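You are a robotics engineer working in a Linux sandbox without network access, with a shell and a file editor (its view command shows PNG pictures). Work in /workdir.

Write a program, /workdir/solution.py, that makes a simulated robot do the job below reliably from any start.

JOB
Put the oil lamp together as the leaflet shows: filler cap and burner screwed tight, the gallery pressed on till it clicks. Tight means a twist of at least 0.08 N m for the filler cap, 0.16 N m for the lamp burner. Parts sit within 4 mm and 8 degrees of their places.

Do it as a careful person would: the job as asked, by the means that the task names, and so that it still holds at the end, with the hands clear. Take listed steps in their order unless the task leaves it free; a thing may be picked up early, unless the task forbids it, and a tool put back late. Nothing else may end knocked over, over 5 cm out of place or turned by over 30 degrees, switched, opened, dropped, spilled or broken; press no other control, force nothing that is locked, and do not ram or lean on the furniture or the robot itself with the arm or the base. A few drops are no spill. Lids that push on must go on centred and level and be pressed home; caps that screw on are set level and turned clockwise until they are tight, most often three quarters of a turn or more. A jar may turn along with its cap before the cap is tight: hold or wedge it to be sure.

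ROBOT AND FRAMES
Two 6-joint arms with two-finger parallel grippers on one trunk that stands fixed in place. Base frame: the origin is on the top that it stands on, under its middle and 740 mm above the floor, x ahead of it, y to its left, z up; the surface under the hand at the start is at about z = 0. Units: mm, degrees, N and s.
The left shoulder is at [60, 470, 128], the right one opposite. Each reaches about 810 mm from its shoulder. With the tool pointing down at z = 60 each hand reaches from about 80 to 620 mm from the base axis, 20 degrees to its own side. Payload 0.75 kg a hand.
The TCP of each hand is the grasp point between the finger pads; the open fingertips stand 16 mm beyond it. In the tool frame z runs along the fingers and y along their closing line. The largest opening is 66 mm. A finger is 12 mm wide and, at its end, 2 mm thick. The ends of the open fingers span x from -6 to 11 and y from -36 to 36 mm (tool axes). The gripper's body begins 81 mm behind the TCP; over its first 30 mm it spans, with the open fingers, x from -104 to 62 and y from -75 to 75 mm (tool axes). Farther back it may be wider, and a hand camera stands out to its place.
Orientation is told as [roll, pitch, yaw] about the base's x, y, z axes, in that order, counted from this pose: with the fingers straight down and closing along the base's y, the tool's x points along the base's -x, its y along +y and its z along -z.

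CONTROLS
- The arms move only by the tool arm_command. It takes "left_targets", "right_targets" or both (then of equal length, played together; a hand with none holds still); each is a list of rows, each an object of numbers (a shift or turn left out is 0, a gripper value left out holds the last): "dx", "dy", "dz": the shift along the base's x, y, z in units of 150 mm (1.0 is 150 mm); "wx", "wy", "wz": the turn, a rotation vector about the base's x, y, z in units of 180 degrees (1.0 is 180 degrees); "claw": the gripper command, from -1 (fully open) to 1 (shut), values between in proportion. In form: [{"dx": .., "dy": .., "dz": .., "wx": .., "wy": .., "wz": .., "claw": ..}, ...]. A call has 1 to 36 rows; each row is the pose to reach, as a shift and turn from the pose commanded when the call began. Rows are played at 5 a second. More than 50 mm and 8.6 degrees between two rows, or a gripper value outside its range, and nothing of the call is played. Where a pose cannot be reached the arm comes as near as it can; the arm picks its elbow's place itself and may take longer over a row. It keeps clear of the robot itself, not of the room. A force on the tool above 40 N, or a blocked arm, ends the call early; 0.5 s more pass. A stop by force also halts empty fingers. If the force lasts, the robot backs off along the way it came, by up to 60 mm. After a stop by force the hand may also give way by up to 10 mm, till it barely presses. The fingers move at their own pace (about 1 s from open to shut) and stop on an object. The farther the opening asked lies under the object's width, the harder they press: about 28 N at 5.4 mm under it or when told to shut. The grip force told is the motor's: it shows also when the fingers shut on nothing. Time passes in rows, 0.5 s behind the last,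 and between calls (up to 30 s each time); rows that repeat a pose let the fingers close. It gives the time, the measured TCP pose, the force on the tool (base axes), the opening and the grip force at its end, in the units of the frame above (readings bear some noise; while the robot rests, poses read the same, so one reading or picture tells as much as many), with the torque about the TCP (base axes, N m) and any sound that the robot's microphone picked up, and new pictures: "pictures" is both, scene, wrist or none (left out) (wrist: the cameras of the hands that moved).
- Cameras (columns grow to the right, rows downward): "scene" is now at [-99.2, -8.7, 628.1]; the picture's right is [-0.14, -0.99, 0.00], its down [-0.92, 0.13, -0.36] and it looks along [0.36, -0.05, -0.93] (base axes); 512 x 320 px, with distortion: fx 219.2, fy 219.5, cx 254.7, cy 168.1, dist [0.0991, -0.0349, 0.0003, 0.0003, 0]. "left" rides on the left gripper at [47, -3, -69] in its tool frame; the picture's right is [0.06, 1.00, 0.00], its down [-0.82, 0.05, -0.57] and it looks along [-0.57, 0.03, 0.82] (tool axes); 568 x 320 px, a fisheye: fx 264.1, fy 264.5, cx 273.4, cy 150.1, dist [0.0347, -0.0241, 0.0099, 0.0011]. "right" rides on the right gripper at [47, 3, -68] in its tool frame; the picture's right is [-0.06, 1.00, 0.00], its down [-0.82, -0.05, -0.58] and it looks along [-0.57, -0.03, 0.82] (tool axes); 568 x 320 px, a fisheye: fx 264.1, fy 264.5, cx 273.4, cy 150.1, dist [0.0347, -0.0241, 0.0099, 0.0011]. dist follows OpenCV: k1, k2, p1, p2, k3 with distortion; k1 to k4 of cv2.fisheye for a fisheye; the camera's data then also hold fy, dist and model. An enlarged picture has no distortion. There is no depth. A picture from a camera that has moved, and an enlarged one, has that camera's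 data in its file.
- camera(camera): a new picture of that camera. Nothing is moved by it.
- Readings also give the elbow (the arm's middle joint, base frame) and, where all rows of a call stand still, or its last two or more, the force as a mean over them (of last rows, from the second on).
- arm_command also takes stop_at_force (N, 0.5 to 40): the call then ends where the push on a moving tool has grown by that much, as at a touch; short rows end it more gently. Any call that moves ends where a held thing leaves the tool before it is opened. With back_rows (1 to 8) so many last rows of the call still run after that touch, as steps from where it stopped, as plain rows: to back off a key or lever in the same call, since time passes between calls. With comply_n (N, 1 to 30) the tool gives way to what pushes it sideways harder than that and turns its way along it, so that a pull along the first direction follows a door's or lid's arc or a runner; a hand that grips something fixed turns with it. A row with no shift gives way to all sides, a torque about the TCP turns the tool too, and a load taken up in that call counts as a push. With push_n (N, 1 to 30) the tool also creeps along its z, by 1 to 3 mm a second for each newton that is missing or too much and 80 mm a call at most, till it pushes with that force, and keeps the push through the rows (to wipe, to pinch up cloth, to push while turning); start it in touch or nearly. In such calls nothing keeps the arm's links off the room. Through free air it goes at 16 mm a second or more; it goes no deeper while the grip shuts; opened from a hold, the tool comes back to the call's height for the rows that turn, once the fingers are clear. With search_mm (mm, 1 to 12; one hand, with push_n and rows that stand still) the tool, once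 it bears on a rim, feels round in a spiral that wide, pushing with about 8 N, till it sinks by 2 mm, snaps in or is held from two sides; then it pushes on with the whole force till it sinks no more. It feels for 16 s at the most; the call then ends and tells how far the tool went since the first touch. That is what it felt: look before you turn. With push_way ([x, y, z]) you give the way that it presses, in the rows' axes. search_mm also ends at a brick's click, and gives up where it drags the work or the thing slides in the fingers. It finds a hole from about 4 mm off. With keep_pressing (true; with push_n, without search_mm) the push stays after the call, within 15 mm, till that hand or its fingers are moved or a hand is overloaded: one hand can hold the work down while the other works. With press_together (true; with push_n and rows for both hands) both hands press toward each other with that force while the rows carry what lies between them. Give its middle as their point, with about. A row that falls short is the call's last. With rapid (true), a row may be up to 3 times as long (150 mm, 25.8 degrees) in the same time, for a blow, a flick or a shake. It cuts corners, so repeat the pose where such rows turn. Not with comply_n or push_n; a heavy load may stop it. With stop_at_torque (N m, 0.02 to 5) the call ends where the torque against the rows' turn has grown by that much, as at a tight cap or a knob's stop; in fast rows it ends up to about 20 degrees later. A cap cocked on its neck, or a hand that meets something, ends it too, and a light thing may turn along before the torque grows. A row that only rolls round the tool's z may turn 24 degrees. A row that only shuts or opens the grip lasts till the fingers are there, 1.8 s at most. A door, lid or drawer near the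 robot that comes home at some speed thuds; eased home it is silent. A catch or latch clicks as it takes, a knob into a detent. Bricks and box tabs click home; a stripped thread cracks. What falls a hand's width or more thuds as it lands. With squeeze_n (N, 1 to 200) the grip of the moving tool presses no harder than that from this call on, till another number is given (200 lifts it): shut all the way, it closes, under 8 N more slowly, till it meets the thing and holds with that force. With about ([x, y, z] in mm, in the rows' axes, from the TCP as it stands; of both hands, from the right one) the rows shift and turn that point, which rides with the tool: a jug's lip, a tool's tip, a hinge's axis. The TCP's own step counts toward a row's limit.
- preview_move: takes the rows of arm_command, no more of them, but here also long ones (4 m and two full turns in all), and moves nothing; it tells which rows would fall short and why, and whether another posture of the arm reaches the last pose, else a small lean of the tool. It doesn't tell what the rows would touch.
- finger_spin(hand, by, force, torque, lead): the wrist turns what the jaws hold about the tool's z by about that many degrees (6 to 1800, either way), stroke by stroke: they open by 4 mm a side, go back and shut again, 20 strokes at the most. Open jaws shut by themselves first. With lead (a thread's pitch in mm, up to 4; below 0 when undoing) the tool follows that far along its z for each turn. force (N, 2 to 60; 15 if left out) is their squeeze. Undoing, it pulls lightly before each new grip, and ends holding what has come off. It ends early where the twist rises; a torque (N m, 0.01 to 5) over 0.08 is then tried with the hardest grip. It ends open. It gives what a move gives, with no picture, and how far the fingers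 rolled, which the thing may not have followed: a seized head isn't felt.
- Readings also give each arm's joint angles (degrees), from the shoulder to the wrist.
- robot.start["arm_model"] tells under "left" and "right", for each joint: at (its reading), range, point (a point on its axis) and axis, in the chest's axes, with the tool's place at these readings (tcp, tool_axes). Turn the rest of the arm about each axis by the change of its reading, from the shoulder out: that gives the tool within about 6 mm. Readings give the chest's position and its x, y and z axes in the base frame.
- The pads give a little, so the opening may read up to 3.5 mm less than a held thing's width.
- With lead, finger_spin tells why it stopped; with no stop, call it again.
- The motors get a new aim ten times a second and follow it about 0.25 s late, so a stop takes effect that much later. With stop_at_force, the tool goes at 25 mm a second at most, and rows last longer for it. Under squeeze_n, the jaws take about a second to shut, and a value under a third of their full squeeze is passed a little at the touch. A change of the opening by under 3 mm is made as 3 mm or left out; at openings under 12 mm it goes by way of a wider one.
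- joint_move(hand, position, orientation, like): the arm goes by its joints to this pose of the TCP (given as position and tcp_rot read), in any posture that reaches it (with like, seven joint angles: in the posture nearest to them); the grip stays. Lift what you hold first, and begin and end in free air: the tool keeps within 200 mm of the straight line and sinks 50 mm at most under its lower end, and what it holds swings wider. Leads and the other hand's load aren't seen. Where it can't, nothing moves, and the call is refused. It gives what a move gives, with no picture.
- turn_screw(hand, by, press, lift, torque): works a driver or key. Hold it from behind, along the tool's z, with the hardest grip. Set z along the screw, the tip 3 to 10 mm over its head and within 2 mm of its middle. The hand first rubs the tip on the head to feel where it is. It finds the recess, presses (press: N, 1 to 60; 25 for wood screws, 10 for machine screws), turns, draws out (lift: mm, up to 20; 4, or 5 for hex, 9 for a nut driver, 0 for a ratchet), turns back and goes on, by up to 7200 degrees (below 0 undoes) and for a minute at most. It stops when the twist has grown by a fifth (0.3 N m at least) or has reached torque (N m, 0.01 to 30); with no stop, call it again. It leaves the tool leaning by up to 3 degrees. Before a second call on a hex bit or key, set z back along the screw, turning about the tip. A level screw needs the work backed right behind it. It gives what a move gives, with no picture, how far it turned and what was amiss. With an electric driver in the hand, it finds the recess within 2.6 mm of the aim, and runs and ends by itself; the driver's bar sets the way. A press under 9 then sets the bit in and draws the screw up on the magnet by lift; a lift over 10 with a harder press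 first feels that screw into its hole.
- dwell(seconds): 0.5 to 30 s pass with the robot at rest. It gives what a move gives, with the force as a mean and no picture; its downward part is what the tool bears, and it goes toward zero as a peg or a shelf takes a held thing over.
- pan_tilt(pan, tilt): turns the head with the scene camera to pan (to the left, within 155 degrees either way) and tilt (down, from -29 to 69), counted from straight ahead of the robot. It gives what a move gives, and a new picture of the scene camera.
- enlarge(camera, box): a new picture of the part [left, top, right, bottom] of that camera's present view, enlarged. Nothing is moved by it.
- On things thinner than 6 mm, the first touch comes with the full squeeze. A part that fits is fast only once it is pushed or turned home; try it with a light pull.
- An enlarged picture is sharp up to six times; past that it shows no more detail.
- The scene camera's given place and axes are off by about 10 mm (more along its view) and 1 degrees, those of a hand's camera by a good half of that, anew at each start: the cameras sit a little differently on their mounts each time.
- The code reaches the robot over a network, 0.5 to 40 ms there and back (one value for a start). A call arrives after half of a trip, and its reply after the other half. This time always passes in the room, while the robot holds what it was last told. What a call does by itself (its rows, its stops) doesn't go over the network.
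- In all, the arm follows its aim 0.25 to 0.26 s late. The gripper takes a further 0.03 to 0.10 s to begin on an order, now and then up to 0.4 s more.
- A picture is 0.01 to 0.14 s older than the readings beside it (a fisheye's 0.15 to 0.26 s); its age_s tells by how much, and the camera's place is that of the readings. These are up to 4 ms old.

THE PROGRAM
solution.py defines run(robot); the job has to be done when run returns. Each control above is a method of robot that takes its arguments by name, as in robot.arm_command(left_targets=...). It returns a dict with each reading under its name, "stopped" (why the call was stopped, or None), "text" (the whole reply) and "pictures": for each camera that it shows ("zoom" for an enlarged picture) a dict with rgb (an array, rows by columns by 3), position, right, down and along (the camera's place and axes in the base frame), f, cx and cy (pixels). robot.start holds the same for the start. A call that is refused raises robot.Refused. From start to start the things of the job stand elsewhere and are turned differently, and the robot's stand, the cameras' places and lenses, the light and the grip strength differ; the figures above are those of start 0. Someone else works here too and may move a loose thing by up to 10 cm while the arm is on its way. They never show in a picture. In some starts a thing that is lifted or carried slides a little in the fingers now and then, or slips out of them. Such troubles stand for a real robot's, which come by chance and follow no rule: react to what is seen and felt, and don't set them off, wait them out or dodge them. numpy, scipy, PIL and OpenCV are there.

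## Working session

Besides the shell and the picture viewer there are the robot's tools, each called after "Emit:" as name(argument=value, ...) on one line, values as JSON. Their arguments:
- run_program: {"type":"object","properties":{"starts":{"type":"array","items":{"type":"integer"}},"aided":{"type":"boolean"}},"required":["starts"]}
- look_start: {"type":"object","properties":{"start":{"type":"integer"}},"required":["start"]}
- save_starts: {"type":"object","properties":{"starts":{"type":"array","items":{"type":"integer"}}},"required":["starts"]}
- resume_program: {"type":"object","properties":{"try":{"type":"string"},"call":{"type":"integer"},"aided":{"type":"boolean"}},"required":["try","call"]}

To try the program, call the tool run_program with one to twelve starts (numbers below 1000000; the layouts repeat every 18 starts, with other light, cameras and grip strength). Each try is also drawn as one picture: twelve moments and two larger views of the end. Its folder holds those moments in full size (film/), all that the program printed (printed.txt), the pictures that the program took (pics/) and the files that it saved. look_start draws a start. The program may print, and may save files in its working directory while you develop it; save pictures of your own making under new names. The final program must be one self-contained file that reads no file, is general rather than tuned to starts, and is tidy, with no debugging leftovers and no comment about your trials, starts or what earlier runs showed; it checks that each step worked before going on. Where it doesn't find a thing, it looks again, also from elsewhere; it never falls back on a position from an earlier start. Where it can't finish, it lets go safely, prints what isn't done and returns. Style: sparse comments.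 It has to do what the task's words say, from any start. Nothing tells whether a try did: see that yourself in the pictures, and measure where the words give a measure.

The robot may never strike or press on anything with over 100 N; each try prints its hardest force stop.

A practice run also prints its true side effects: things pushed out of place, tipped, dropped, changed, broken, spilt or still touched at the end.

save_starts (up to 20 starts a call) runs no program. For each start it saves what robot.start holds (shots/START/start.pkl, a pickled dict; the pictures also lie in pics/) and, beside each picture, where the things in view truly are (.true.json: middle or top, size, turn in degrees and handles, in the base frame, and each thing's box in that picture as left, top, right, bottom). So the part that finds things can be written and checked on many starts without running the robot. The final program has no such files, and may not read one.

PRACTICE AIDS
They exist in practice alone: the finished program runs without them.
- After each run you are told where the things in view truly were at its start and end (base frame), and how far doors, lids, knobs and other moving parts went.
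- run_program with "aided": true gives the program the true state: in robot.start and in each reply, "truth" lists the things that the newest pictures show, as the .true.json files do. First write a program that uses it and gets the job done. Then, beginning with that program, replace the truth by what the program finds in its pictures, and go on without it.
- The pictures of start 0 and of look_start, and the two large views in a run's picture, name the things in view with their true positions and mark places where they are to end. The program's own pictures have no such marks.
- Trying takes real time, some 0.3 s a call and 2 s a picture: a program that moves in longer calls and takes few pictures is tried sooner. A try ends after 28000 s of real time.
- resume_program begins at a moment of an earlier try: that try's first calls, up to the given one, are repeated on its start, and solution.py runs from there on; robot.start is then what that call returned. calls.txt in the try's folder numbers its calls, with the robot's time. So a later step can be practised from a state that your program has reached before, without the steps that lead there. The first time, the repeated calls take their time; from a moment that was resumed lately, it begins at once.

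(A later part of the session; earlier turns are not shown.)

```bash
cd /workdir && cat src/35_parts.py src/50_room.py
```

```text
# ---------------------------------------------------------------- the parts

FILLER = Lathe([(0, 41), (11.5, 41), (11.5, 42.8), (7.3, 42.8), (7.3, 50), (6.3, 51), (5.3, 51), (5.3, 50.8),
                (0, 50.8)], at=(50, 0, 0))
SPOKES = Lines(*[[r * heading(a) + s * heading(a + 90) + 3.3 * Z for r in (23, 51)]
                 for a in (0, 120, 240) for s in (-2.5, 2.5)])
MARKS = {"font": FILLER, "ring": SPOKES}
SHAPES = {
    "stand": [Lathe([(0, 0), (80, 0), (80, 5), (72.8, 11), (72, 26), (68.7, 26), (67, 10), (0, 10)])],
    "font": [Lathe([(0, 0), (62, 0), (66, 2.2), (66, 35), (64.8, 38), (19, 45), (19, 60), (14.3, 60), (14.3, 44),
                    (0, 44)])],
    "cap": [Lathe([(0, 0), (12.4, 0), (12.4, 13), (6, 14.5), (0, 15)])],
    "burner": [Lathe([(0, 0), (12.5, 0), (13.8, 1.5), (13.8, 8), (21.8, 8), (21.8, 24), (16, 24), (16, 42),
                      (14.6, 43.5), (7.6, 43.5), (7.6, 67), (6.7, 68), (5, 68), (4.5, 50), (0, 50)])],
    "ring": [Lathe([(52, 0), (63, 0), (63, 12.3), (61.3, 12.3), (59.7, 3.3), (52, 3.3)]),
             Lathe([(16.5, 0), (21.1, 0), (21.1, 10), (16.5, 10)])],
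    "wick": [Lathe([(8, 0), (11.1, 0), (11.1, 24.5), (10.5, 25.7), (8, 25.7)])],
    "spreader": [Lathe([(0, 0), (3, 0), (4, 1), (4, 18), (7, 18), (7, 31), (9.5, 31), (9.5, 32.5), (0, 32.5)])],
    "gallery": [Lathe([(16, 0), (23.5, 0), (24.6, 5), (25.4, 10), (25.7, 28), (24, 28), (22.5, 17), (22, 13.2),
                       (12.4, 13.2), (12.4, 10), (16, 10)])],
    "chimney": [Lathe([(19, 0), (21.6, 0), (21.6, 22), (25.1, 39.5), (25.1, 55), (17.6, 93), (17.6, 150),
                       (15, 150), (15, 93), (22.5, 55), (22.5, 39.5), (19, 22)], glass=True)],
    "shade": [Lathe([(55.7, 0), (58.4, 0), (58.4, 12), (57.7, 23), (56.2, 31), (51.4, 43.5), (47.2, 52), (42, 60),
                     (35.3, 65.5), (30, 69.5), (30, 88), (27, 88), (27, 68), (50, 42)])],
}
RADIUS = {name: max(s.a[:, 0].max() for s in shapes if isinstance(s, Lathe)) for name, shapes in SHAPES.items()}
HEIGHT = {name: max(s.a[:, 1].max() for s in shapes if isinstance(s, Lathe)) for name, shapes in SHAPES.items()}

# Where the fingers hold it (height on the part, depth on the tool), its width there, the tool's tilts, its mass.
Grip = namedtuple("Grip", "height depth width tilts mass")
LEANS = (0, 10, -10, 20, -20, 30, 40)
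GRIPS = {
    "font": Grip(54, 9, 38, LEANS[:6], 0.3),
    "cap": Grip(9, 10.5, 24.8, LEANS, 0.02),
    "burner": Grip(35, 8, 31.2, LEANS, 0.1),
    "ring": Grip(6, 11, 42.2, LEANS[:6], 0.08),
    "wick": Grip(17, 6, 22.2, LEANS, 0.0),
    "spreader": Grip(30, 7, 19, LEANS, 0.01),
    "gallery": Grip(19, 6, 51.2, LEANS, 0.04),
    "chimney": Grip(125, 0, 35.2, (30, 20, 40, 10, 50, 0, 60, -20), 0.06),
    "shade": Grip(80, 5, 60, (60, 55, 65, 70), 0.2),
}
FROM_THE_FOOT = {"burner": Grip(16, 11.5, 43.6, (), 0.1), "cap": Grip(5.7, 10.5, 24.8, (), 0.02),
                 "spreader": Grip(21, 9, 14, (), 0.01)}

# In the leaflet's order: what it goes on and where; how far above that it is clear of the lamp,
# first meets a close fit, and rests at most before it is screwed or pressed home.
Seat = namedtuple("Seat", "on at clear entry rest")
SEATS = {
    "font": Seat("stand", (0, 0, 10), 16, 16, 3),
    "cap": Seat("font", (50, 0, 43), 17, 8, 7.2),
    "burner": Seat("font", (0, 0, 52), 12, 8, 6.6),
    "ring": Seat("burner", (0, 0, 24), 44, 19.5, 2.5),
    "wick": Seat("burner", (0, 0, 43.5), 24.5, 24.5, 2.5),
    "spreader": Seat("burner", (0, 0, 50), 19, 18, 2.5),
    "gallery": Seat("burner", (0, 0, 34), 49, 25, 4.5),
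    "chimney": Seat("gallery", (0, 0, 13.2), 36, 15, 3),
    "shade": Seat("ring", (0, 0, 3.3), 170, 9, 3),
}


# ---------------------------------------------------------------- keeping clear

def rod(a, b, r0, r1, count):
    return np.linspace(np.r_[a, r0], np.r_[b, r1], count)


def distance_table(shapes):
    """Signed distance to a part over (radius, height), at 0.5 mm."""
    solid = np.zeros((640, 300), np.uint8)
    for shape in shapes:
        if isinstance(shape, Lathe) and not shape.at.any():
            cv2.fillPoly(solid, [np.round((shape.a + [0, 70]) * 2).astype(np.int32)], 1)
    return (cv2.distanceTransform(1 - solid, cv2.DIST_L2, 5) - cv2.distanceTransform(solid, cv2.DIST_L2, 5)) / 2


TABLES = {name: distance_table(shapes) for name, shapes in SHAPES.items()}
PALM = np.vstack([rod((0, -58, -97), (0, 58, -97), 21, 21, 7), rod((0, 0, -125), (0, 0, -200), 30, 34, 4),
                  rod((51, 0, -78), (25, 0, -90), 13, 9, 3),
                  *[rod((-30, y, -115), (-92, y, -115), 22, 22, 3) for y in (-10, 10)]])
FIXTURES = np.vstack([rod((0, 0, 10), (0, 0, 50), 50, 45, 3), rod((0, 0, 70), (-130, 0, 640), 36, 36, 20),
                      *[rod((60, y, 15), (60, y, 100), 80, 65, 3) for y in (-470, 470)],
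                      *[rod((-40, y, 10), (-130, y, 10), 60, 60, 3) for y in (-470, 470)]])


def box_distance(box, points):
    pose, half = box
    out = np.abs(pose.inv @ points) - half
    return np.linalg.norm(np.maximum(out, 0), axis=-1) + np.minimum(out.max(-1), 0)


def parking(hand):
    return Pose((210, 460 * SIDES[hand], 270), DOWN)


def hand_balls(opening):
    """The gripper as balls (x, y, z, radius) in the tool's frame."""
    y = opening / 2
    finger = np.vstack([rod((-2, y + 1.5, 14.5), (-9, y + 5, -15), 1.5, 4, 6),
                        rod((7, y + 1.5, 14.5), (13, y + 5, -15), 1.5, 4, 6),
                        rod((-11, y + 7, -28), (-18, y + 12, -60), 7, 12, 3),
                        rod((14, y + 7, -28), (17, y + 12, -60), 7, 12, 3)])
    return np.vstack([finger, finger * [1, -1, 1, 1], PALM])


def part_balls(name):
    """Points on a part's outside, in its own frame."""
    profile = SHAPES[name][0].a
    rim = cv2.convexHull(np.vstack([profile, profile * [0, 1]]).astype(np.float32))[:, 0]
    rim = np.vstack([np.linspace(a, b, int(norm(b - a) / 20) + 1, endpoint=False)
                     for a, b in zip(rim, np.roll(rim, -1, 0))])
    kept = []
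    for r, z in rim[np.argsort(-rim[:, 0] + 0.01 * rim[:, 1])]:
        if r > 1 and all(np.hypot(r - a, z - b) > 8 for a, b in kept):
            kept.append((r, z))
    return np.array([np.r_[r * heading(a) + z * Z, 1] for r, z in kept
                     for a in np.linspace(0, 360, int(r / 3) + 6, endpoint=False)])


class Room:
    """Clearances, and paths that keep them."""

    def __init__(self, belief):
        self.belief = belief
        self.furniture = {}

    def balls(self, hand, q, opening, carried=()):
        """Centres and radii of an arm's balls at joint readings q; carried is (name, pose in the tool) pairs."""
        B = self.belief
        local = np.vstack([hand_balls(opening)] + [np.c_[pose @ b[:, :3], b[:, 3]]
                                                   for name, pose in carried for b in [part_balls(name)]])
        tcp, R, points, _ = links(SIDES[hand], np.atleast_2d(q) + B.error(hand))
        f = np.linspace(0, 1, 7)[:-1, None]
        elbow, wrist = points[:, None, 2], points[:, None, 3]
        centres = np.concatenate([tcp[:, None] + local[:, :3] @ np.swapaxes(R, 1, 2),
                                  elbow + f * (wrist - elbow), elbow * (1 - f[1:4])], 1)
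        return B.value[hand + " base"] @ centres, np.r_[local[:, 3], [42] * 6, [35] * 3]

    def distance(self, points, skip=()):
        """Distance from points to the nearest thing, up to 60 mm."""
        B = self.belief
        flat = points.reshape(-1, 3)
        d = np.minimum(60.0, flat[:, 2])
        for name in B.parts:
            if name in skip or B.holder(name):
                continue
            local = B.pose(name).inv @ flat
            r = np.hypot(local[:, 0], local[:, 1])
            near = np.flatnonzero((r < RADIUS[name] + 60) & (local[:, 2] > -60) & (local[:, 2] < HEIGHT[name] + 60))
            at = np.round(np.c_[local[near, 2] + 70, r[near]] * 2).astype(int)
            d[near] = np.minimum(d[near], TABLES[name][at[:, 0], at[:, 1]])
        for box in self.furniture.values():
            d = np.minimum(d, box_distance(box, flat))
        return d.reshape(points.shape[:-1])

    def free(self, spots, skip):
        """Width of bare table round each spot."""
        B = self.belief
        things = [(B.pose(name) @ (Z * HEIGHT[name] / 2), max(RADIUS[name], HEIGHT[name] / 2.5))
                  for name in B.parts if name != skip and not B.holder(name)]
        things += [(ball[:3], ball[3]) for ball in FIXTURES if ball[2] < 100]
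        d = np.min([np.linalg.norm((spots - p)[:, :2], axis=1) - r for p, r in things], 0)
        for box in self.furniture.values():
            d = np.minimum(d, box_distance(box, spots))
        return d

    def clearance(self, hand, q, opening, carried=(), skip=(), tips=True, alone=False):
        """The least clearance of an arm at each set of joint readings; if alone, with the other one parked."""
        q = np.atleast_2d(q)
        valid = slack(q) > 0
        out = np.full(len(q), -99.0)
        if not valid.any():
            return out
        centres, radii = self.balls(hand, q[valid], opening, carried)
        d = self.distance(centres, list(skip) + [name for name, _ in carried])
        d = np.where(d < 60, d - radii + (0 if tips else 6 * (radii < 4.1)), 60).min(1)
        other = self.belief.arms[OTHER[hand]]
        rest = parking(other.name)
        posture = self.belief.joints(other.name, rest.p, rest.R) if alone else other.q
        places, sizes = self.balls(other.name, posture, other.opening)
        solid = np.vstack([FIXTURES, np.c_[places[0], sizes + 10][sizes > 12]])
        reach, sizes = centres[:, :-4], radii[:-4]
        low, high = reach.min((0, 1)) - 70, reach.max((0, 1)) + 70
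        for ball in solid[((solid[:, :3] + solid[:, 3:] > low) & (solid[:, :3] - solid[:, 3:] < high)).all(1)]:
            d = np.minimum(d, (np.linalg.norm(reach - ball[:3], axis=2) - sizes).min(1) - ball[3])
        upper = np.linalg.norm(reach[:, :-5, None] - centres[:, None, -3:], axis=3).min(2)
        out[valid] = np.minimum(d, (upper - sizes[:-5]).min(1) - 35)
        return out

    def routes(self, hand, start, goal, level, high):
        """Joint paths from start to goal, the direct ones first; if high, first those over anything on the table."""
        side = SIDES[hand]
        (_, R0, a, _), (_, R1, b, _) = links(side, start), links(side, goal)
        ends = np.array([[bearing(w), np.hypot(w[0], w[1]), w[2]] for w in (a[3], b[3])])
        turn = unrot(R1 @ R0.T)[2] if level else 0
        turn += 360 * round((side * (goal[5] - start[5] - goal[0] + start[0]) - turn) / 360)
        rest = unrot(about(2, -turn) @ R1 @ R0.T)
        t = np.r_[np.zeros(6), np.linspace(0, 1, 41), np.ones(6)]
        R = about(2, turn * t) @ Rotation.from_rotvec(np.radians(rest) * t[:, None]).as_matrix() @ R0
        low = ends[:, 2].min()
        options = [(rise, reach) for rise in (0, 30, 60, 100, 140, 190, 250) for reach in (600, 430, 340, 250)]
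        liked = 270 - low if high and norm((b[3] - a[3])[:2]) > 80 else 0
        for rise, reach in sorted(options, key=lambda o: abs(o[0] - liked) + 0.5 * max(0, ends[:, 1].max() - o[1])):
            up = ends.copy()
            up[:, 2] = np.maximum(up[:, 2], low + rise)
            up[:, 1] = np.minimum(up[:, 1], reach)
            far = np.linalg.norm(ends[:, 1:], axis=1).clip(595, 605)
            up[:, 1] = np.minimum(up[:, 1], np.sqrt(np.maximum(far ** 2 - up[:, 2] ** 2, 1)))
            az, r, z = np.vstack([np.linspace(ends[0], up[0], 7)[:-1], np.linspace(*up, 41),
                                  np.linspace(up[1], ends[1], 7)[1:]]).T
            wrist = np.c_[r * np.cos(np.radians(az)), r * np.sin(np.radians(az)), z]
            path = inverse(side, wrist + HAND * R[..., 2], R)
            if not level:
                down = path[:, 1] + path[:, 2]
                pitch = start[[1, 2, 4]].sum() * (1 - t) + goal[[1, 2, 4]].sum() * t - down
                path[:, 3:] = start[3:] + t[:, None] * (goal - start)[3:]
                path[:, 4] = np.clip(pitch, min(start[4], goal[4], 20), max(start[4], goal[4], 122))
            if np.all(slack(path) > min(1, slack(start) - 0.5)) and np.abs(np.diff(path, axis=0)).max() < 30:
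                yield path

    def route(self, hand, start, goal, opening, carried=(), margin=18.0, alone=False):
        """The first clear path; one that keeps the load level if there is any."""
        for share in (1.0, 0.4):
            for level in (True, False) if carried else (False, True):
                for path in self.routes(hand, start, goal, level, not carried):
                    clear = self.clearance(hand, np.clip(path, LIMITS[:, 0] + 0.01, LIMITS[:, 1] - 0.01),
                                           opening, carried, alone=alone)
                    tcp = links(SIDES[hand], path)[0]
                    steps = np.linalg.norm(np.diff(tcp, axis=0), axis=1) + np.abs(np.diff(path[:, 5]))
                    way = np.r_[0, np.cumsum(steps)]
                    wanted = np.minimum(clear[0] + 0.1 * share * way, clear[-1] + 0.1 * share * (way[-1] - way))
                    if np.all(clear > np.minimum(margin * share, wanted) - 2):
                        return path
        return None
```

```bash
cd /workdir && cat src/60_hands.py
```

```text
# ---------------------------------------------------------------- looking and moving

def tool_axes(yaw, tilt=0.0):
    """Fingers down, leaning away from the hand's camera by tilt."""
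    return about(2, yaw) @ about(1, -np.asarray(tilt, float)) @ DOWN


def raw_pixels(lens, points):
    """Pixels in a camera's own picture of points in its frame."""
    r = np.maximum(np.hypot(points[..., 0], points[..., 1]), 1e-9)
    k = lens["dist"]
    if lens["model"] == "fisheye":
        t = np.arctan2(r, points[..., 2])
        bent = t * (1 + k[0] * t ** 2 + k[1] * t ** 4 + k[2] * t ** 6 + k[3] * t ** 8)
    else:
        t = np.minimum(r / np.maximum(points[..., 2], 1e-3), 1.7)
        bent = t * (1 + k[0] * t ** 2 + k[1] * t ** 4)
    return points[..., :2] * (bent / r)[..., None] * [lens["f"], lens["fy"]] + [lens["cx"], lens["cy"]]


class Hands:
    def __init__(self, robot):
        self.link = Link(robot)
        self.lens = dict(robot.start["pictures"])
        self.head = camera_pose(self.lens["scene"])
        self.arms = {name: Arm(self.link, name) for name in SIDES}
        self.belief = Belief(self.link, self.arms)
        self.room = Room(self.belief)

    def pose(self, name):
        for hand, arm in self.arms.items():
            self.belief.follow(hand, arm.q)
        return self.belief.pose(name)

    def eye(self, camera):
        self.pose("left")
        return self.belief.eye(camera, self.head)

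    def turn_head(self, pan, tilt):
        reply = self.link.call("pan_tilt", pan=float(pan), tilt=float(np.clip(tilt, -25, 69)))
        self.head = camera_pose(reply["pictures"]["scene"])

    def picture(self, camera, centre, half):
        """An enlarged picture round centre, both in units of the distance along the view."""
        lens = self.lens[camera]
        size = np.array(lens["rgb"].shape[1::-1])
        half = max(half, (42 if camera == "scene" else 46) / lens["f"])
        left, mid, right = raw_pixels(lens, np.array([[centre[0] + s * half, centre[1], 1.0] for s in (-1, 0, 1)]))
        tall = 0.3 * (right[0] - left[0]) if camera == "scene" else 5
        low = np.clip([left[0], mid[1] - tall], 0, size - 10)
        high = np.clip([right[0], mid[1] + tall], low + 10, size)
        reply = self.link.call("enlarge", camera=camera, box=[float(x) for x in (*low, *high)])
        return View(camera, reply["pictures"]["zoom"])

    def picture_of(self, camera, points, border=12.0):
        Q = self.eye(camera).inv @ np.asarray(points, float)
        Q[:, 2] = np.maximum(Q[:, 2], 20)
        flat = np.clip(Q[:, :2] / Q[:, 2:], -1.3, 1.3)
        extent = np.ptp(flat, axis=0) / 2 + border / Q[:, 2].mean()
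        return self.picture(camera, (flat.min(0) + flat.max(0)) / 2,
                            max(extent[0], extent[1] * (1.6 if camera == "scene" else 1)))

    def look(self, camera, *names, border=12.0):
        """Enlarge these parts, update from all that shows, and return the shares of edges found."""
        points = np.vstack([self.pose(name) @ part_balls(name)[:, :3] for name in names])
        return self.observe(self.picture_of(camera, points, border))

    def survey(self, hand):
        return self.observe(self.picture(hand, (0.0, -0.25), 1.05))

    def observe(self, view, names=None):
        return self.belief.observe(view, self.belief.parts if names is None else names)

    def observe_anew(self, view, names, name, doubt):
        """Update from a picture; a part may have shifted by the wider doubt, if that fits clearly better."""
        B = self.belief
        before = dict(B.value), B.P.copy()
        shares = self.observe(view, names)
        if shares.get(name, 1) < 0.85:
            after, (B.value, B.P) = (B.value, B.P), before
            B.doubt(name, doubt)
            wider = self.observe(view, names)
            if wider.get(name, 0) > max(0.5, shares[name] + 0.1):
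                return wider
            B.value, B.P = after
        return shares

    def carried(self, hand):
        B = self.belief
        return [(name, B.value[name]) for name in B.parts if B.parent[name] == hand]

    def joints(self, hand, pose):
        return self.belief.joints(hand, pose.p, pose.R)

    def play(self, hand, path, **options):
        stopped = self.arms[hand].play(path, **options)
        if stopped:
            raise Trouble(stopped)

    def travel(self, hand, goal, opening=None, hold=3):
        """Go round everything to a pose, or to joint readings."""
        arm = self.arms[hand]
        q = self.joints(hand, goal) if isinstance(goal, Pose) else goal
        carried = self.carried(hand)
        path = None if slack(q) <= 0 else self.room.route(hand, arm.q, q, max(arm.opening, opening or 0), carried)
        if path is None:
            raise Trouble(f"no clear way for the {hand} arm")
        self.play(hand, arm.paced(path, 26 if carried else 42), hold=hold, opening=opening)

    def straight(self, hand, goal, start=None):
        start = start or self.pose(hand)
        d = start.offset_to(goal)
        poses = [start.nudged(d * t) for t in np.linspace(0, 1, 13)[1:]]
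        path = self.belief.joints(hand, np.array([p.p for p in poses]), np.array([p.R for p in poses]))
        if slack(path).min() < -1:
            raise Trouble(f"out of the {hand} arm's reach")
        return path

    def glide(self, hand, goal, speed=10.0, **options):
        self.play(hand, self.arms[hand].paced(self.straight(hand, goal), speed), **options)

    def creep(self, hand, goal, line, point=(0, 0, 0), push=5.0):
        """Feed the tool along a line in small steps, steering a point of it. Returns how far it stayed short."""
        arm, stalled, before, forces = self.arms[hand], 0, np.inf, []
        while True:
            tool = self.pose(hand)
            miss = goal @ point - tool @ point
            ahead = miss @ line
            force = -arm.reading("wrist_force") @ line
            if before - ahead > 0.4:
                stalled, forces = 0, forces + [force]
            else:
                stalled += 9 if force > np.median(forces) + push else 1
            if ahead < 0.8 or stalled >= 18:
                return ahead
            gain = 0.4 if stalled else 1.0
            turn = 0.4 * gain * tool.offset_to(goal)[3:].clip(-1, 1)
            shift = 0.6 * gain * (miss - ahead * line).clip(-2, 2) + line * (2.0 if ahead > 3 else 1.5)
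            if arm.send([np.r_[shift - np.cross(np.radians(turn), tool.R @ point), turn]]):
                raise Trouble(f"the {hand} hand met something")
            before = ahead

    def approach(self, hand, goal, line, run_up, **options):
        """Come up to a pose along a line, with the play of the joints taken up first."""
        start = goal.shifted(-line * run_up)
        sideways = unit(np.cross(Z, start.p - self.arms[hand].shoulder))
        arm = self.arms[hand]
        first = start.shifted(sideways * 4 - line * 10)
        path = np.vstack([self.straight(hand, first), self.straight(hand, start.shifted(sideways), first)])
        self.play(hand, arm.paced(path, 6), **options)

    def park(self, hand):
        if norm(self.pose(hand).p - parking(hand).p) > 40:
            self.travel(hand, parking(hand), opening=FULL_OPEN, hold=0)

    def park_both(self):
        first, second = sorted(SIDES, key=lambda hand: -self.pose(hand).p[2])
        try:
            self.park(first)
        except Trouble:
            self.park(second)
            self.park(first)
        self.park(second)

    def find_fingers(self, hand):
        """Learn how a hand's camera sits, from the fingers in its picture. Returns the share of their edges found."""
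        view, mount = self.picture(hand, (0.0, 0.0), 0.8), self.belief.mount[hand]
        P, T, _, _ = finger_edges(self.arms[hand].opening).edges(mount.p, 4.0)
        shifts = np.mgrid[-20:20:1.5, -15:15:1.5, -33:33:1.5].reshape(3, -1).T
        inward = np.sign(P) * Y - Z
        u, ahead, dark, light = (view.pixels((points - mount.p - shifts[:, None]) @ mount.R)
                                 for points in (P, P + 0.1 * T, P + inward, P - inward))
        contrast = ramp(sample(view.layers[..., 0], light) - sample(view.layers[..., 0], dark), 0, 50)
        score = (view.alignment(u, unit(ahead - u)[..., ::-1] * [1, -1], 3.0) + 2 * contrast).mean(1)
        self.belief.put(hand + " eye", mount.shifted(shifts[score.argmax()]), [2, 2, 3, 0.6, 0.6, 0.6])
        return self.observe(view, [hand]).get(hand, 0)

    def calibrate(self, hand, count=5):
        """Learn the arm's errors from wide pictures of the parts, taken in varied postures."""
        B, arm = self.belief, self.arms[hand]
        for yaw, least in ((0, 0.9), (-60, 0.88), (-120, 0.85), (60, 0.8)):
            if yaw:
                self.travel(hand, Pose(parking(hand).p, tool_axes(arm.side * yaw)), FULL_OPEN)
            if self.find_fingers(hand) > least:
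                break
        else:
            raise Trouble(f"the {hand} hand's camera does not make out its fingers")
        rng = np.random.default_rng(1)
        places = np.array([B.pose(name).p for name in B.parts])
        worth = np.array([RADIUS[name] ** 0.5 for name in B.parts])
        n = 1500
        p = np.c_[rng.uniform(60, 480, n), arm.side * rng.uniform(-40, 400, n), rng.uniform(130, 260, n)]
        R = tool_axes(rng.uniform(-180, 180, n), rng.choice([0, 0, -25, 25], n))
        q = B.joints(hand, p, R)
        eye = B.value[hand + " eye"]
        Q = (places - (p + R @ eye.p)[:, None]) @ (R @ eye.R)
        u, v = Q[..., 0] / Q[..., 2], Q[..., 1] / Q[..., 2]
        seen = (Q[..., 2] > 0) & (np.abs(u) < 0.85) & (v > -1.1) & ((v < -0.3) | ((np.abs(u) < 0.25) & (v < 0.5)))
        merit = np.log(1e-3 + (seen * worth / np.linalg.norm(Q, axis=2).clip(250)).sum(1))
        usable = (slack(q) > 8) & (seen.sum(1) >= 3)
        usable[usable] = self.room.clearance(hand, q[usable], FULL_OPEN) > 45
        q, merit, low, done = q[usable], merit[usable], p[usable, 2] < 200, []
        for _ in range(min(len(q), 3 * count)):
            novelty = np.min([np.linalg.norm((q - d) / [25, 25, 30, 25, 30, 70], axis=1) for d in done or [q * 0]], 0)
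            wary = len(done) < 2 or len(B.parts) < len(SHAPES)
            i = np.argmax(merit + 0.6 * novelty.clip(0, 3) * bool(done) - np.abs(q - arm.q).max(1) / 250 - 50 * low * wary)
            merit[i] = -np.inf
            path = self.room.route(hand, arm.q, q[i], FULL_OPEN, margin=40)
            if path is not None:
                self.play(hand, arm.paced(path), hold=3)
                if sum(share > 0.5 for share in self.survey(hand).values()) >= 2:
                    done.append(q[i])
            if len(done) == count:
                return
        if len(done) < 3:
            raise Trouble(f"the {hand} hand's camera does not make out the parts")

    def viewpoint(self, hand, point, distance, liking):
        """Bring a hand's camera to look at a point, from the direction liked best."""
        B, arm = self.belief, self.arms[hand]
        yaw, tilt, far, pitch = (g.ravel() for g in np.meshgrid(np.arange(-180, 180, 15.0), (-20, 0, 20, 35, 50, 65),
                                                                (1, 1.3, 1.7), (-0.3, -0.6)))
        R, eye = tool_axes(yaw, tilt), B.value[hand + " eye"]
        sight = np.einsum("nij,nj->ni", R @ eye.R, unit(np.c_[0 * pitch, pitch, 1 + 0 * pitch]))
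        q = B.joints(hand, point - sight * (distance * far)[:, None] - R @ eye.p, R)
        merit = liking(sight) - 0.7 * far - np.abs(q - arm.q).max(1) / 400
        usable = (slack(q) > 6) & (merit > -9)
        usable[usable] = self.room.clearance(hand, q[usable], FULL_OPEN) > 25
        for i in np.flatnonzero(usable)[np.argsort(-merit[usable])][:25]:
            path = self.room.route(hand, arm.q, q[i], FULL_OPEN, margin=25)
            if path is not None:
                self.play(hand, arm.paced(path), hold=3, opening=FULL_OPEN)
                return True
        return False
```

```bash
cd /workdir && cat src/70_moves.py
```

```text
# ---------------------------------------------------------------- picking up and putting down

Plan = namedtuple("Plan", "hand grip target")
YAWS = np.arange(-180, 180, 15.0)
STAND_OFF, LIFT = 55.0, 30.0
RAISING_TILTS = (66, 62, 70, 58, 50, 44, -44, -50, -54)
TIPPING_TILTS = (-135, -128, -140, -120, 135, 128)


def hold(name, tilt):
    return FROM_THE_FOOT.get(name, GRIPS[name]) if abs(tilt) > 100 else GRIPS[name]


def grip_pose(name, yaw, tilt):
    """The tool's pose in the frame of the part that it holds."""
    R, grip = tool_axes(yaw, tilt), hold(name, tilt)
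    cos, sin = heading(tilt)[:2]
    corner = (14.5 - grip.depth) * (max(cos, 0) - 1) + max(8.3 * sin, -3 * sin)
    return Pose(Z * (grip.height + corner) - R @ (Z * grip.depth), R)


def backed(tool, distance):
    return tool.shifted(-distance * tool.axis)


def loose_opening(name, tilt=0):
    return min(FULL_OPEN, hold(name, tilt).width + 14) if name in GRIPS else 0.0


def spun(pose):
    return [pose @ Pose(R=about(2, yaw)) for yaw in YAWS]


def laid_out(name, pose, spots):
    """A lying pose, moved to the first of these spots and turned every way."""
    middle = pose @ (Z * GRIPS[name].height) * [1, 1, 0]
    return [pose.turned(about(2, yaw), middle).shifted(spot - middle) for spot in spots[:20] for yaw in YAWS[::2]]


def indifferent(plan):
    return 0.0


class Moves(Finding):
    def __init__(self, robot):
        super().__init__(robot)
        self.snags = {hand: [] for hand in SIDES}
        self.origin = None

    def seat(self, name):
        return self.pose(SEATS[name].on) @ Pose(SEATS[name].at)

    def lying(self, name):
        return 30 < angle(self.pose(name).axis, Z) < 150

    def inverted(self, name):
        return angle(self.pose(name).axis, Z) >= 150

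    def merits(self, hand, name, tools, rise, tilt=0):
        """How well the hand can come and go along its fingers at these poses, and rise from them."""
        p, R = np.array([t.p for t in tools]), np.array([t.R for t in tools])
        stops = [p, p - R[..., 2] * STAND_OFF / 2, p - R[..., 2] * STAND_OFF, p + Z * rise]
        q = np.array([self.belief.joints(hand, at, R) for at in stops])
        room = slack(q).min(0)
        room[~(np.ptp(q, axis=0).max(1) < 70)] = -99
        clear = np.full(len(p), -99.0)
        if (room > 3).any():
            clear[room > 3] = np.min([self.room.clearance(hand, each[room > 3], loose_opening(name, tilt), skip=[name],
                                                          tips=False, alone=True) for each in q], 0)
        stretch = np.nan_to_num(q[..., 2].min(0))
        merit = room.clip(0, 20) / 20 + clear.clip(0, 20) / 10 + stretch.clip(0, 55) / 30
        for snag in self.snags[hand]:
            merit -= (np.linalg.norm(p - snag.p, axis=1) < 40) * ramp(np.einsum("nij,ij->n", R, snag.R), 2.7, 3)
        return np.where(clear > 3, merit, -np.inf)

    def grips(self, name, part, tilt):
        yaws = np.arange(-180, 180, 60.0) if name == "ring" else YAWS
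        if 30 < angle(part.axis, Z) < 150:
            yaws = bearing(part.R.T @ Z) + np.array([0, 180, 14, -14, 166, -166])
        return [grip_pose(name, yaw, tilt) for yaw in yaws]

    def reach(self, hand, name, part, tilts, rise=LIFT):
        """The merit of the best grip on a part at this pose."""
        return max(self.merits(hand, name, [part @ grip for grip in self.grips(name, part, tilt)], rise).max()
                   for tilt in tilts)

    def handiest(self, name, grips, liking=indifferent):
        """The hand, and the one of these poses on a part, that suit best."""
        part, found = self.pose(name), []
        for hand, arm in self.arms.items():
            for grip, merit in zip(grips, self.merits(hand, name, [part @ grip for grip in grips], 0)):
                if merit > -np.inf:
                    plan = Plan(hand, grip, part)
                    found.append((merit + liking(plan) - np.abs(self.joints(hand, part @ grip) - arm.q).max() / 300, plan))
        if not found:
            raise Trouble(f"no way to reach the {name}")
        return max(found, key=lambda f: f[0])[1]

    def plans(self, name, targets, rise, tilts, liking):
        """Ways to take a part to one of the targets, the best first."""
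        part, found = self.pose(name), []
        for hand in SIDES if targets else ():
            for rank, tilt in enumerate(tilts):
                grips = self.grips(name, part, tilt)
                take = self.merits(hand, name, [part @ grip for grip in grips], LIFT, tilt)
                if take.max() == -np.inf:
                    continue
                ends = [target @ grip for target in targets for grip in self.grips(name, target, tilt)]
                put = self.merits(hand, name, ends, rise, tilt)
                starts = {i: self.joints(hand, part @ grips[i]) for i in np.argsort(-take)[:12] if take[i] > -np.inf}
                goals = {j: self.joints(hand, ends[j]) for j in np.argsort(-put)[:24] if put[j] > -np.inf}
                for i, j in product(starts, goals):
                    plan = Plan(hand, grips[i], ends[j] @ grips[i].inv)
                    turn = np.abs(goals[j] - starts[i]).max()
                    found.append((take[i] + put[j] + liking(plan) - 0.25 * rank - turn / 300, plan))
        return [plan for _, plan in sorted(found, key=lambda f: -f[0])]

    def choose(self, name, targets, rise, tilts, liking=indifferent):
        """The best plan with a clear way for the load."""
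        part = self.pose(name)
        for plan in self.plans(name, targets, rise, tilts, liking)[:30]:
            start, goal = (self.joints(plan.hand, (pose @ plan.grip).shifted(Z * up))
                           for pose, up in ((part, LIFT), (plan.target, rise)))
            load = [(name, plan.grip.inv)]
            if self.room.route(plan.hand, start, goal, GRIPS[name].width, load, alone=True) is not None:
                return plan
        return None

    def sight(self, hand, name):
        """Look at a part that the hand is about to touch."""
        B, before = self.belief, self.pose(name)
        loose, turn = "stand" if B.on_lamp(name) else name, 3 * self.lying(name)
        B.doubt(loose, [1, 1, 0, 0, 0, 0] if B.on_lamp(name) else [2, 2, 0, 0, 0, turn])
        view = self.picture_of(hand, before @ part_balls(name)[:, :3], 20)
        if self.observe_anew(view, B.parts, name, [14, 14, turn, 3 * turn, 3 * turn, 4 * turn]).get(name, 0) < 0.45:
            if not B.on_lamp(name):
                B.forget(name)
            raise Trouble(f"the {name} is not where it was")
        if norm(self.pose(name).p - before.p) > 12:
            raise Trouble(f"the {name} has shifted")

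    def reach_for(self, name, plan, opening, run_up=18):
        """Bring the hand to a short way before its place on a part. Returns that place."""
        hand = plan.hand
        self.park(OTHER[hand])
        self.travel(hand, backed(self.pose(name) @ plan.grip, STAND_OFF), FULL_OPEN)
        if not self.belief.on_lamp(name) and self.refresh():
            raise Trouble("things have been moved")
        self.sight(hand, name)
        goal = self.pose(name) @ plan.grip
        self.approach(hand, goal, goal.axis, run_up, opening=opening)
        self.sight(hand, name)
        return self.pose(name) @ plan.grip

    def close_on(self, hand, name):
        B, arm = self.belief, self.arms[hand]
        arm.settle(0.0, squeeze_n=200)
        self.origin = self.pose(name)
        held = self.pose(hand).inv @ self.origin
        grip = hold(name, angle(held.axis, -Z))
        if abs(arm.opening + 1.5 - grip.width) > 3.5:
            raise Trouble(f"the fingers missed the {name}")
        middle = held @ (Z * grip.height)
        held = held.turned(swing(held.axis, held.axis * [1, 0, 1]), middle).shifted(-middle * Y)
        B.put(name, held, spread(held, middle, [0.8, 0.4, 0.8], [0.6, 0.8, 0.8]), hand)

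    def grasp(self, name, plan):
        goal = self.reach_for(name, plan, loose_opening(name, angle(plan.grip.axis, -Z)))
        if self.creep(plan.hand, goal, goal.axis) > 4:
            raise Trouble(f"the fingers caught on the way to the {name}")
        self.close_on(plan.hand, name)

    def take(self, name, plan):
        self.grasp(name, plan)
        self.arms[plan.hand].load = GRIPS[name].mass
        self.glide(plan.hand, self.pose(plan.hand).shifted(Z * LIFT), 8)
        self.check_grip(plan.hand, name)

    def grips_still(self, hand, name):
        return self.arms[hand].opening > GRIPS[name].width - 8

    def check_grip(self, hand, name):
        if not self.grips_still(hand, name):
            raise Trouble(f"the {name} slipped out")

    def look_at_held(self, view, name, names):
        """Update from a picture, allowing for the part having slid or swung in the fingers."""
        B = self.belief
        held = B.value[name]
        pinch = held @ (Z * hold(name, angle(held.axis, -Z)).height)
        B.doubt(name, spread(held, pinch, [0.8, 0.2, 0.8], [0.4, 1.5, 0.4]))
        return self.observe_anew(view, names, name, spread(held, pinch, [4, 0.4, 4], [1, 7, 1])).get(name, 0)

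    def carry(self, name, targets, rise, liking=indifferent):
        """Carry a held part to hover over the target that suits its grip best. Returns that target."""
        hand, grip = self.belief.parent[name], self.belief.value[name].inv
        arm = self.arms[hand]
        goals = [self.joints(hand, (target @ grip).shifted(Z * rise)) for target in targets]
        merit = self.merits(hand, name, [target @ grip for target in targets], rise)
        for i in np.flatnonzero(merit > -np.inf):
            merit[i] += liking(Plan(hand, grip, targets[i])) - np.abs(goals[i] - arm.q).max() / 300
        for i in np.argsort(-merit)[:min(12, (merit > -np.inf).sum())]:
            if self.room.route(hand, arm.q, goals[i], arm.opening, self.carried(hand)) is not None:
                self.travel(hand, goals[i])
                self.check_grip(hand, name)
                return targets[i]
        raise Trouble(f"no way to carry the {name}")

    def over(self, name, target, height):
        """The tool's pose that holds the part at this height over the target, unturned."""
        part = self.pose(name)
        return Pose(target.p + Z * height, swing(part.axis, target.axis) @ part.R) @ self.belief.value[name].inv

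    def gap(self, name, target):
        """Sideways miss, height and tilt of a part against the target."""
        local = target.inv @ self.pose(name)
        return norm(local.p[:2]), local.p[2], angle(local.axis, Z)

    def let_go(self, hand):
        self.arms[hand].settle(min(FULL_OPEN, self.arms[hand].opening + 15))
        self.arms[hand].load = 0.0

    def back_off(self, hand):
        self.glide(hand, backed(self.pose(hand), STAND_OFF), 8)

    def set_down(self, name, targets):
        B, hand = self.belief, self.belief.parent[name]
        target = self.carry(name, targets, LIFT)
        self.look_at_held(self.picture_of(hand, self.pose(name) @ part_balls(name)[:, :3]), name, B.parts)
        self.approach(hand, self.over(name, target, 0), -Z, 8)
        self.creep(hand, self.over(name, target, -2.5), -Z, B.value[name].p)
        self.check_grip(hand, name)
        pose = self.pose(name)
        self.let_go(hand)
        B.put(name, Pose(np.r_[pose.p[:2], target.p[2]], swing(pose.axis, target.axis) @ pose.R),
              [2, 2, 0.5, 1, 1, 4] if self.lying(name) else [1.5, 1.5, 0.01, 0.01, 0.01, 2])
        self.back_off(hand)

    def spots(self, name):
        """Bare places on the table, the roomy and near ones first."""
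        grid = np.array([(x, y, 0) for x in range(90, 540, 30) for y in range(-330, 331, 30)], float)
        free = self.room.free(grid, name) - RADIUS[name]
        order = np.argsort(np.linalg.norm(grid - self.pose(name).p, axis=1) / 12 - free.clip(0, 70))
        found = []
        for spot in grid[order[free[order] > 25]]:
            if all(norm(spot - other) > 50 for other in found):
                found.append(spot)
        return found

    def put_aside(self, name):
        """Stand a held part on the table, or else put it back where it was taken from."""
        try:
            self.set_down(name, [pose for spot in self.spots(name)[:8] for pose in spun(Pose(spot))])
        except Trouble:
            if not self.belief.holder(name) or not self.grips_still(self.belief.holder(name), name):
                raise
            self.set_down(name, [self.origin])

    def relay(self, name, tilts, rise):
        """Bring a part one step nearer to standing where a hand can take it to its seat."""
        part, spots = self.pose(name), self.spots(name)
        hands = [hand for hand in SIDES if self.reach(hand, name, self.seat(name), tilts, rise) > -np.inf]
        if not hands:
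            raise Trouble(f"no hand reaches the {name}'s place")
        ways = [([Pose(spot) for spot in spots], RAISING_TILTS if self.lying(name) else LEANS, hands, tilts[:1])]
        if self.inverted(name):
            ways = [(laid_out(name, rest, spots), TIPPING_TILTS, SIDES, (62, 46)) for rest in rests(name)
                    if abs(rest.axis[2]) < 0.6]
        elif self.lying(name):
            lying = laid_out(name, part, spots)
            turning = angle(part.axis, Z) + np.array([-10, 0, -20, 10, -30, 20, 30, -40, 40, 50])
            ways.append((lying, turning, SIDES, (62, 46)))
            if all(self.reach(hand, name, part, turning[:1]) <= 3 for hand in SIDES):
                ways.append((lying, turning, SIDES, turning[:1]))
        for poses, now, hands, then in ways:
            suited = (pose for pose in poses if any(self.reach(hand, name, pose, then) > 3 for hand in hands))
            for batch in iter(lambda: list(islice(suited, 12)), []):
                plan = self.choose(name, batch, LIFT, now)
                if plan is not None:
                    self.take(name, plan)
                    return self.set_down(name, spun(plan.target) if plan.target.axis[2] > 0.99 else [plan.target])
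        raise Trouble(f"no way to take the {name}")
```

```bash
cd /workdir && cat src/75_fit.py src/80_job.py
```

```text
# ---------------------------------------------------------------- fitting and screwing

Screw = namedtuple("Screw", "twist press")
SCREWS = {"cap": Screw(0.08, 3), "burner": Screw(0.16, 12)}
WRIST_DRAG = 0.05
FINGERTIP = np.array([3.5, 0, 14.5])


class Fitting(Moves):
    def liking(self, name):
        """What else speaks for a plan: room to turn a screw, or a filler that is easy to get at."""
        def winding(plan):
            return min(SIDES[plan.hand] * self.joints(plan.hand, plan.target @ plan.grip)[5], 0) / 100

        def filler(plan):
            at = plan.target @ np.array(SEATS["cap"].at)
            return -min(max(self.span(hand, at), 460) / 30 + detour[hand] for hand in SIDES)

        if name == "font":
            detour = {hand: 2 * (self.reach(hand, "cap", self.pose("cap"), (0,)) == -np.inf) for hand in SIDES}
            return filler
        return winding if name in SCREWS else indifferent

    def fetch(self, name):
        """Pick a part up so that it can go on its seat."""
        tilts, rise = (0,) if name in SCREWS else GRIPS[name].tilts, SEATS[name].clear + 20
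        for _ in range(5):
            self.refresh()
            now = tilts
            if self.lying(name) or self.inverted(name):
                now = () if self.inverted(name) or name in SCREWS or name in MARKS else RAISING_TILTS[::-1]
            elif name in MARKS:
                self.mark(name)
            plan = self.choose(name, [self.seat(name)], rise, now, self.liking(name))
            if plan is not None:
                return self.take(name, plan)
            self.relay(name, tilts, rise)
        raise Trouble(f"no way to take the {name}")

    def look_at_joint(self, camera, name):
        """Enlarge the place where a part meets its seat. Returns the share of the part's edges found."""
        B, part, seat = self.belief, self.pose(name), self.seat(name)
        radius = 30 if name == "ring" else RADIUS[name]
        rim = np.array([radius * heading(a) for a in range(0, 360, 30)])
        points = np.vstack([part @ rim, part @ (rim + Z * min(HEIGHT[name], 60)), seat @ (rim - Z * 5)])
        B.doubt("stand", [0.3, 0.3, 0, 0, 0, 0])
        if B.on_lamp("font"):
            B.doubt("font", [0.3, 0.3, 0, 0, 0, 0.3])
        view, names = self.picture_of(camera, points, 14), [n for n in B.parts if n == name or B.on_lamp(n)]
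        if name == "chimney" and camera == B.holder(name):
            # Seen end on, the glass has no edges that can be told from the lamp's behind it.
            return self.observe(view, [n for n in names if n != name]).get("gallery", 0)
        if B.holder(name):
            return self.look_at_held(view, name, names)
        return self.observe(view, names).get(name, 0)

    def watch(self, hand, name):
        """Bring the free hand to see the joint from the side that the working hand's camera judges worst."""
        other, point = OTHER[hand], self.seat(name) @ (Z * (SEATS[name].entry + 8))
        ray = unit((point - self.eye(hand).p) * [1, 1, 0])
        return self.viewpoint(other, point, 140 + RADIUS[name], lambda s: s[:, 2] + np.abs(np.cross(s, ray)[:, 2]))

    def insert(self, name):
        """Carry a held part over its seat, measure from two sides how it stands there, and lower it."""
        hand, seat = self.belief.parent[name], SEATS[name]
        self.park(OTHER[hand])
        self.carry(name, spun(self.seat(name)), seat.clear + 20, self.liking(name))
        self.look_at_joint(hand, name)
        cameras = (hand, OTHER[hand]) if self.watch(hand, name) else (hand,)

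        def measure():
            self.check_grip(hand, name)
            if max([self.look_at_joint(camera, name) for camera in cameras]) < 0.4:
                raise Trouble(f"cannot make out the {name} in the fingers")

        for height in sorted({seat.clear, seat.entry}, reverse=True):
            self.approach(hand, self.over(name, self.seat(name), height), -Z, 12)
            measure()
        self.creep(hand, self.over(name, self.seat(name), -3), -Z, self.belief.value[name].p)
        measure()
        if self.gap(name, self.seat(name))[1] > seat.rest:
            raise Trouble(f"the {name} caught on the way down")

    def release(self, hand, name):
        """Let go of a part that sits on its seat."""
        local = self.pose(SEATS[name].on).inv @ self.pose(name)
        self.let_go(hand)
        at = np.r_[SEATS[name].at[:2], local.p[2]]
        self.belief.put(name, Pose(at, swing(local.axis, Z) @ local.R), [0.2, 0.2, 1, 0.3, 0.3, 1], SEATS[name].on)

    def twist(self, hand):
        return -float(self.arms[hand].reading("torque") @ self.arms[hand].pose.axis)

    def roll_room(self, hand, name):
        """How far the wrist is free to roll clockwise, and back."""
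        arm = self.arms[hand]
        room = []
        for way in (-arm.side, arm.side):
            q = arm.q + np.arange(5, 350, 5.0)[:, None] * way * np.eye(6)[5]
            free = (np.abs(q[:, 5]) < 167) & (
                self.room.clearance(hand, q, loose_opening(name), skip=[name], tips=False) > 3)
            room.append(5.0 * np.argmin(free))
        return room

    def regrip(self, hand, name):
        """Open, roll back, and take the part again on its axis."""
        arm = self.arms[hand]
        self.release(hand, name)
        self.park(OTHER[hand])
        back = self.roll_room(hand, name)[1]
        for _ in range(2 if back else 0):
            arm.roll(-back / 2, 20)
        grip = grip_pose(name, bearing(-(self.pose(name).inv @ self.pose(hand)).R[:, 0]), 0)
        self.approach(hand, self.pose(name) @ grip, -Z, 8)
        if self.look_at_joint(hand, name) < 0.35:
            raise Trouble(f"the {name} is not on its thread")
        self.creep(hand, self.pose(name) @ grip, -Z)
        self.close_on(hand, name)

    def press(self, hand, force):
        arm, step = self.arms[hand], 0.5
        for _ in range(10):
            arm.send([np.r_[-Z * step, 0, 0, 0]] * 5)
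            missing = force - arm.reading("wrist_force")[2]
            if missing < 1:
                return
            step = np.clip(missing / 1.5, 1, 5)

    def stroke(self, hand, name):
        """Turn the held part clockwise as far as the wrist goes. Returns whether its twist rose."""
        arm, span = self.arms[hand], self.roll_room(hand, name)[0] - 25
        for _ in range(2 if span > 0 else 0):
            self.press(hand, SCREWS[name].press)
            stopped = arm.roll(span / 2, 8, stop_at_torque=0.12)
            if stopped:
                return "torque" in stopped
        return False

    def tighten(self, hand, name, extra):
        """Turn on in small plain steps, since a stop lets the wrist spring back. Returns the twist borne."""
        arm, screw, most = self.arms[hand], SCREWS[name], 0.0
        self.press(hand, screw.press + extra)
        start = arm.pose.p
        for _ in range(5):
            arm.roll(5, 2.5)
            self.link.call("dwell", seconds=0.5)
            most = max(most, self.twist(hand) - WRIST_DRAG)
            if most > screw.twist + 0.07 or norm((arm.pose.p - start)[:2]) > 2.5:
                break
            if arm.reading("wrist_force")[2] < screw.press + extra - 3:
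                self.press(hand, screw.press + extra)
        print(f"The {name} bore a twist of {most:.2f} N m.")
        return most

    def screw(self, name):
        """Screw a part on, till it has borne its twist in two grips running. Returns the hand."""
        B = self.belief
        if not B.holder(name):
            self.grasp(name, self.handiest(name, self.grips(name, self.pose(name), 0), self.liking(name)))
        hand, firm, weak = B.parent[name], 0, 0
        self.arms[hand].load = 0.0
        if name == "burner":
            B.ignored.add("cap")
            B.marked.discard("font")
        try:
            if angle(self.pose(hand).axis, -Z) > 3 or norm(B.value[name].p[:2]) > 2.5:
                self.regrip(hand, name)
            for _ in range(16):
                if firm or self.stroke(hand, name):
                    bore = self.tighten(hand, name, min(2 * weak, 6)) > SCREWS[name].twist + (0.04 if weak < 3 else 0.01)
                    firm, weak = (firm + 1, weak) if bore else (0, weak + 1)
                if firm == 2:
                    return hand
                self.regrip(hand, name)
            raise Trouble(f"the {name} does not get tight")
        finally:
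            if B.holder(name):
                self.release(hand, name)

    def snap(self, name):
        """Press the gallery down by its inner shoulder with both fingertips, till it clicks. Returns the hand."""
        shoulder = Z * SEATS["chimney"].at[2]
        grips = [Pose(shoulder - R @ FINGERTIP, R) for yaw in YAWS for tilt in (0, 12) for R in [tool_axes(yaw, tilt)]]
        plan = self.handiest(name, grips, lambda plan: -angle(plan.grip.axis, -Z) / 15)
        hand, arm = plan.hand, self.arms[plan.hand]
        goal = self.reach_for(name, plan, 27.5, 34)
        if self.creep(hand, goal.shifted(-3 * Z), -Z, FINGERTIP) > 7:
            raise Trouble(f"the fingertips caught on the way into the {name}")
        for _ in range(16):
            if "snap" in self.link.heard or arm.reading("wrist_force")[2] > 36 or arm.send([np.r_[-3 * Z, 0, 0, 0]]):
                break
        arm.settle()
        return hand


# ---------------------------------------------------------------- the job

UPRIGHT_REACH = 550.0
FAULTS = (Trouble, ArithmeticError, LookupError, ValueError, cv2.error)


class Job(Fitting):
    def get_bearings(self):
        """Find the parts, and learn from them how arms and cameras truly stand."""
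        self.room.furniture = UNSEEN
        self.park_both()
        for pan in (0, 25, -25):
            if len(self.missing) > 2 or "leaflet" not in self.landmarks:
                self.identify(self.overview(pan), ["burner"])
        if len(self.belief.parts) < 4:
            raise Trouble("cannot find the parts")
        for hand in SIDES:
            self.park(OTHER[hand])
            self.calibrate(hand)
            self.furnish()
        self.locate()

    def draw_stand_near(self):
        """Screwing needs an upright hand over the lamp; if none reaches that far, draw the stand a little nearer."""
        def far(point):
            return min(self.span(hand, point) for hand in SIDES)

        self.refresh()
        stand = self.pose("stand")
        spots = np.array([stand.p + r * heading(a) for r in (0, 20, 30, 40) for a in YAWS])
        goal = min(spots[self.room.free(spots, "stand") > RADIUS["stand"] + 10], key=far, default=stand.p)
        if far(stand.p) < UPRIGHT_REACH or far(goal) > far(stand.p) - 10:
            return
        way = unit(goal - stand.p)
        hooks = [stand.inv @ Pose(stand.p + 48 * way + 30 * Z, tool_axes(bearing(way) + yaw)) for yaw in (90, -90)]
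        plan = self.handiest("stand", hooks)
        hand, hook = plan.hand, self.reach_for("stand", plan, 0.0)
        self.creep(hand, hook, -Z)
        self.creep(hand, hook.shifted(goal - stand.p + 14 * way), way, push=15)
        self.belief.value["stand"] = Pose(goal, stand.R)
        self.belief.doubt("stand", [6, 6, 0, 0, 0, 0])
        self.glide(hand, self.pose(hand).shifted(-8 * way), 4)
        self.back_off(hand)
        self.look("scene", "stand")

    def check_seat(self, hand, name):
        """See that a part which has been let go sits in its place."""
        B, seat = self.belief, SEATS[name]
        placed = Pose(seat.at, B.value[name].R)
        B.put(name, placed, [0.7, 0.7, 1.5, 1.5, 1.5, 1], seat.on)
        view = self.picture_of(hand, self.pose(name) @ part_balls(name)[:, :3], 20)
        names = [n for n in B.parts if B.on_lamp(n)]
        share = self.observe_anew(view, names, name, [4, 4, 8, 5, 5, 0]).get(name, 0)
        miss, height, tilt = self.gap(name, self.seat(name))
        fast = name in SCREWS or name == "gallery"
        if share < 0.4 and not fast:
            B.forget(name)
            raise Trouble(f"the {name} is not on the lamp")
        if (miss > 3 or abs(height) > 3 or tilt > 6) and not fast:
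            B.put(name, self.pose(name), [1, 1, 1, 2, 2, 1])
            raise Trouble(f"the {name} sits {miss:.0f} mm aside, {height:.0f} mm high and {tilt:.0f} degrees askew")
        B.put(name, placed, [0.3, 0.3, 0.3, 0.2, 0.2, 1], seat.on)
        if height > 3:
            raise Trouble(f"the {name} still stands {height:.0f} mm high")

    def attempt(self, name, holds):
        """Take a part on from wherever it has got to."""
        B = self.belief
        self.locate([B.last_seen[name] for name in self.missing], fallen=True)
        if holds >= 2:
            self.put_aside(name)
        if B.parent[name] is None:
            self.fetch(name)
        hand = B.holder(name)
        if hand:
            self.link.heard = ""
            self.insert(name)
            if name not in SCREWS:
                self.release(hand, name)
                self.back_off(hand)
        if name in SCREWS:
            hand = self.screw(name)
            self.back_off(hand)
        if name == "gallery" and "snap" not in self.link.heard:
            hand = self.snap(name)
            self.back_off(hand)
            if "snap" not in self.link.heard:
                raise Trouble("the gallery did not click")
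        self.check_seat(hand or "scene", name)

    def withdraw(self, hand):
        """Get a hand out of a tight place: up with what it holds, else open and back along its fingers."""
        B, arm = self.belief, self.arms[hand]
        arm.settle()
        for name, _ in self.carried(hand):
            if self.grips_still(hand, name):
                miss, height, _ = self.gap(name, self.seat(name))
                rise = SEATS[name].clear + 15 - height if miss < 30 else LIFT - self.pose(name).p[2]
                if rise > 2:
                    self.glide(hand, self.pose(hand).shifted(Z * rise), 6)
                return
            B.forget(name)
            arm.load = 0.0
        if arm.reading("finger_force") > 5:
            arm.settle(min(FULL_OPEN, arm.opening + 16))
        if self.room.clearance(hand, arm.q, arm.opening)[0] < 20 or self.pose(hand).p[2] < 60:
            self.back_off(hand)

    def recover(self):
        for hand in SIDES:
            self.snags[hand].append(self.pose(hand))
            try:
                self.withdraw(hand)
            except FAULTS as trouble:
                print(f"The {hand} hand could not draw back: {trouble}.")

    def persist(self, step, tries):
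        for left in reversed(range(tries)):
            try:
                return step()
            except FAULTS as trouble:
                if not left:
                    raise
                print(f"Trying again: {trouble}.")
                self.recover()

    def mount(self, name):
        holds = 0

        def step():
            nonlocal holds
            holds = holds % 2 + 1 if name in self.belief.value and self.belief.holder(name) else 0
            self.attempt(name, holds)

        self.persist(step, 8)
        print(f"The {name} is on.")

    def leave(self):
        """Put down whatever is held, and take the hands away."""
        self.recover()
        for hand in SIDES:
            for name, _ in self.carried(hand):
                try:
                    self.put_aside(name)
                except FAULTS as trouble:
                    print(f"The {name} could not be put aside: {trouble}.")
        self.persist(self.park_both, 2)

    def assemble(self):
        left = list(SEATS)
        try:
            self.persist(self.get_bearings, 2)
            self.persist(self.draw_stand_near, 3)
            while left:
                self.mount(left[0])
                left.pop(0)
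        except FAULTS as trouble:
            print(f"Giving up: {trouble}.")
        finally:
            print(f"Not put on: {', '.join(left)}." if left else "The lamp is put together.")
            try:
                self.leave()
            except FAULTS as trouble:
                print(f"The hands could not be taken away: {trouble}.")


def run(robot):
    Job(robot).assemble()
```

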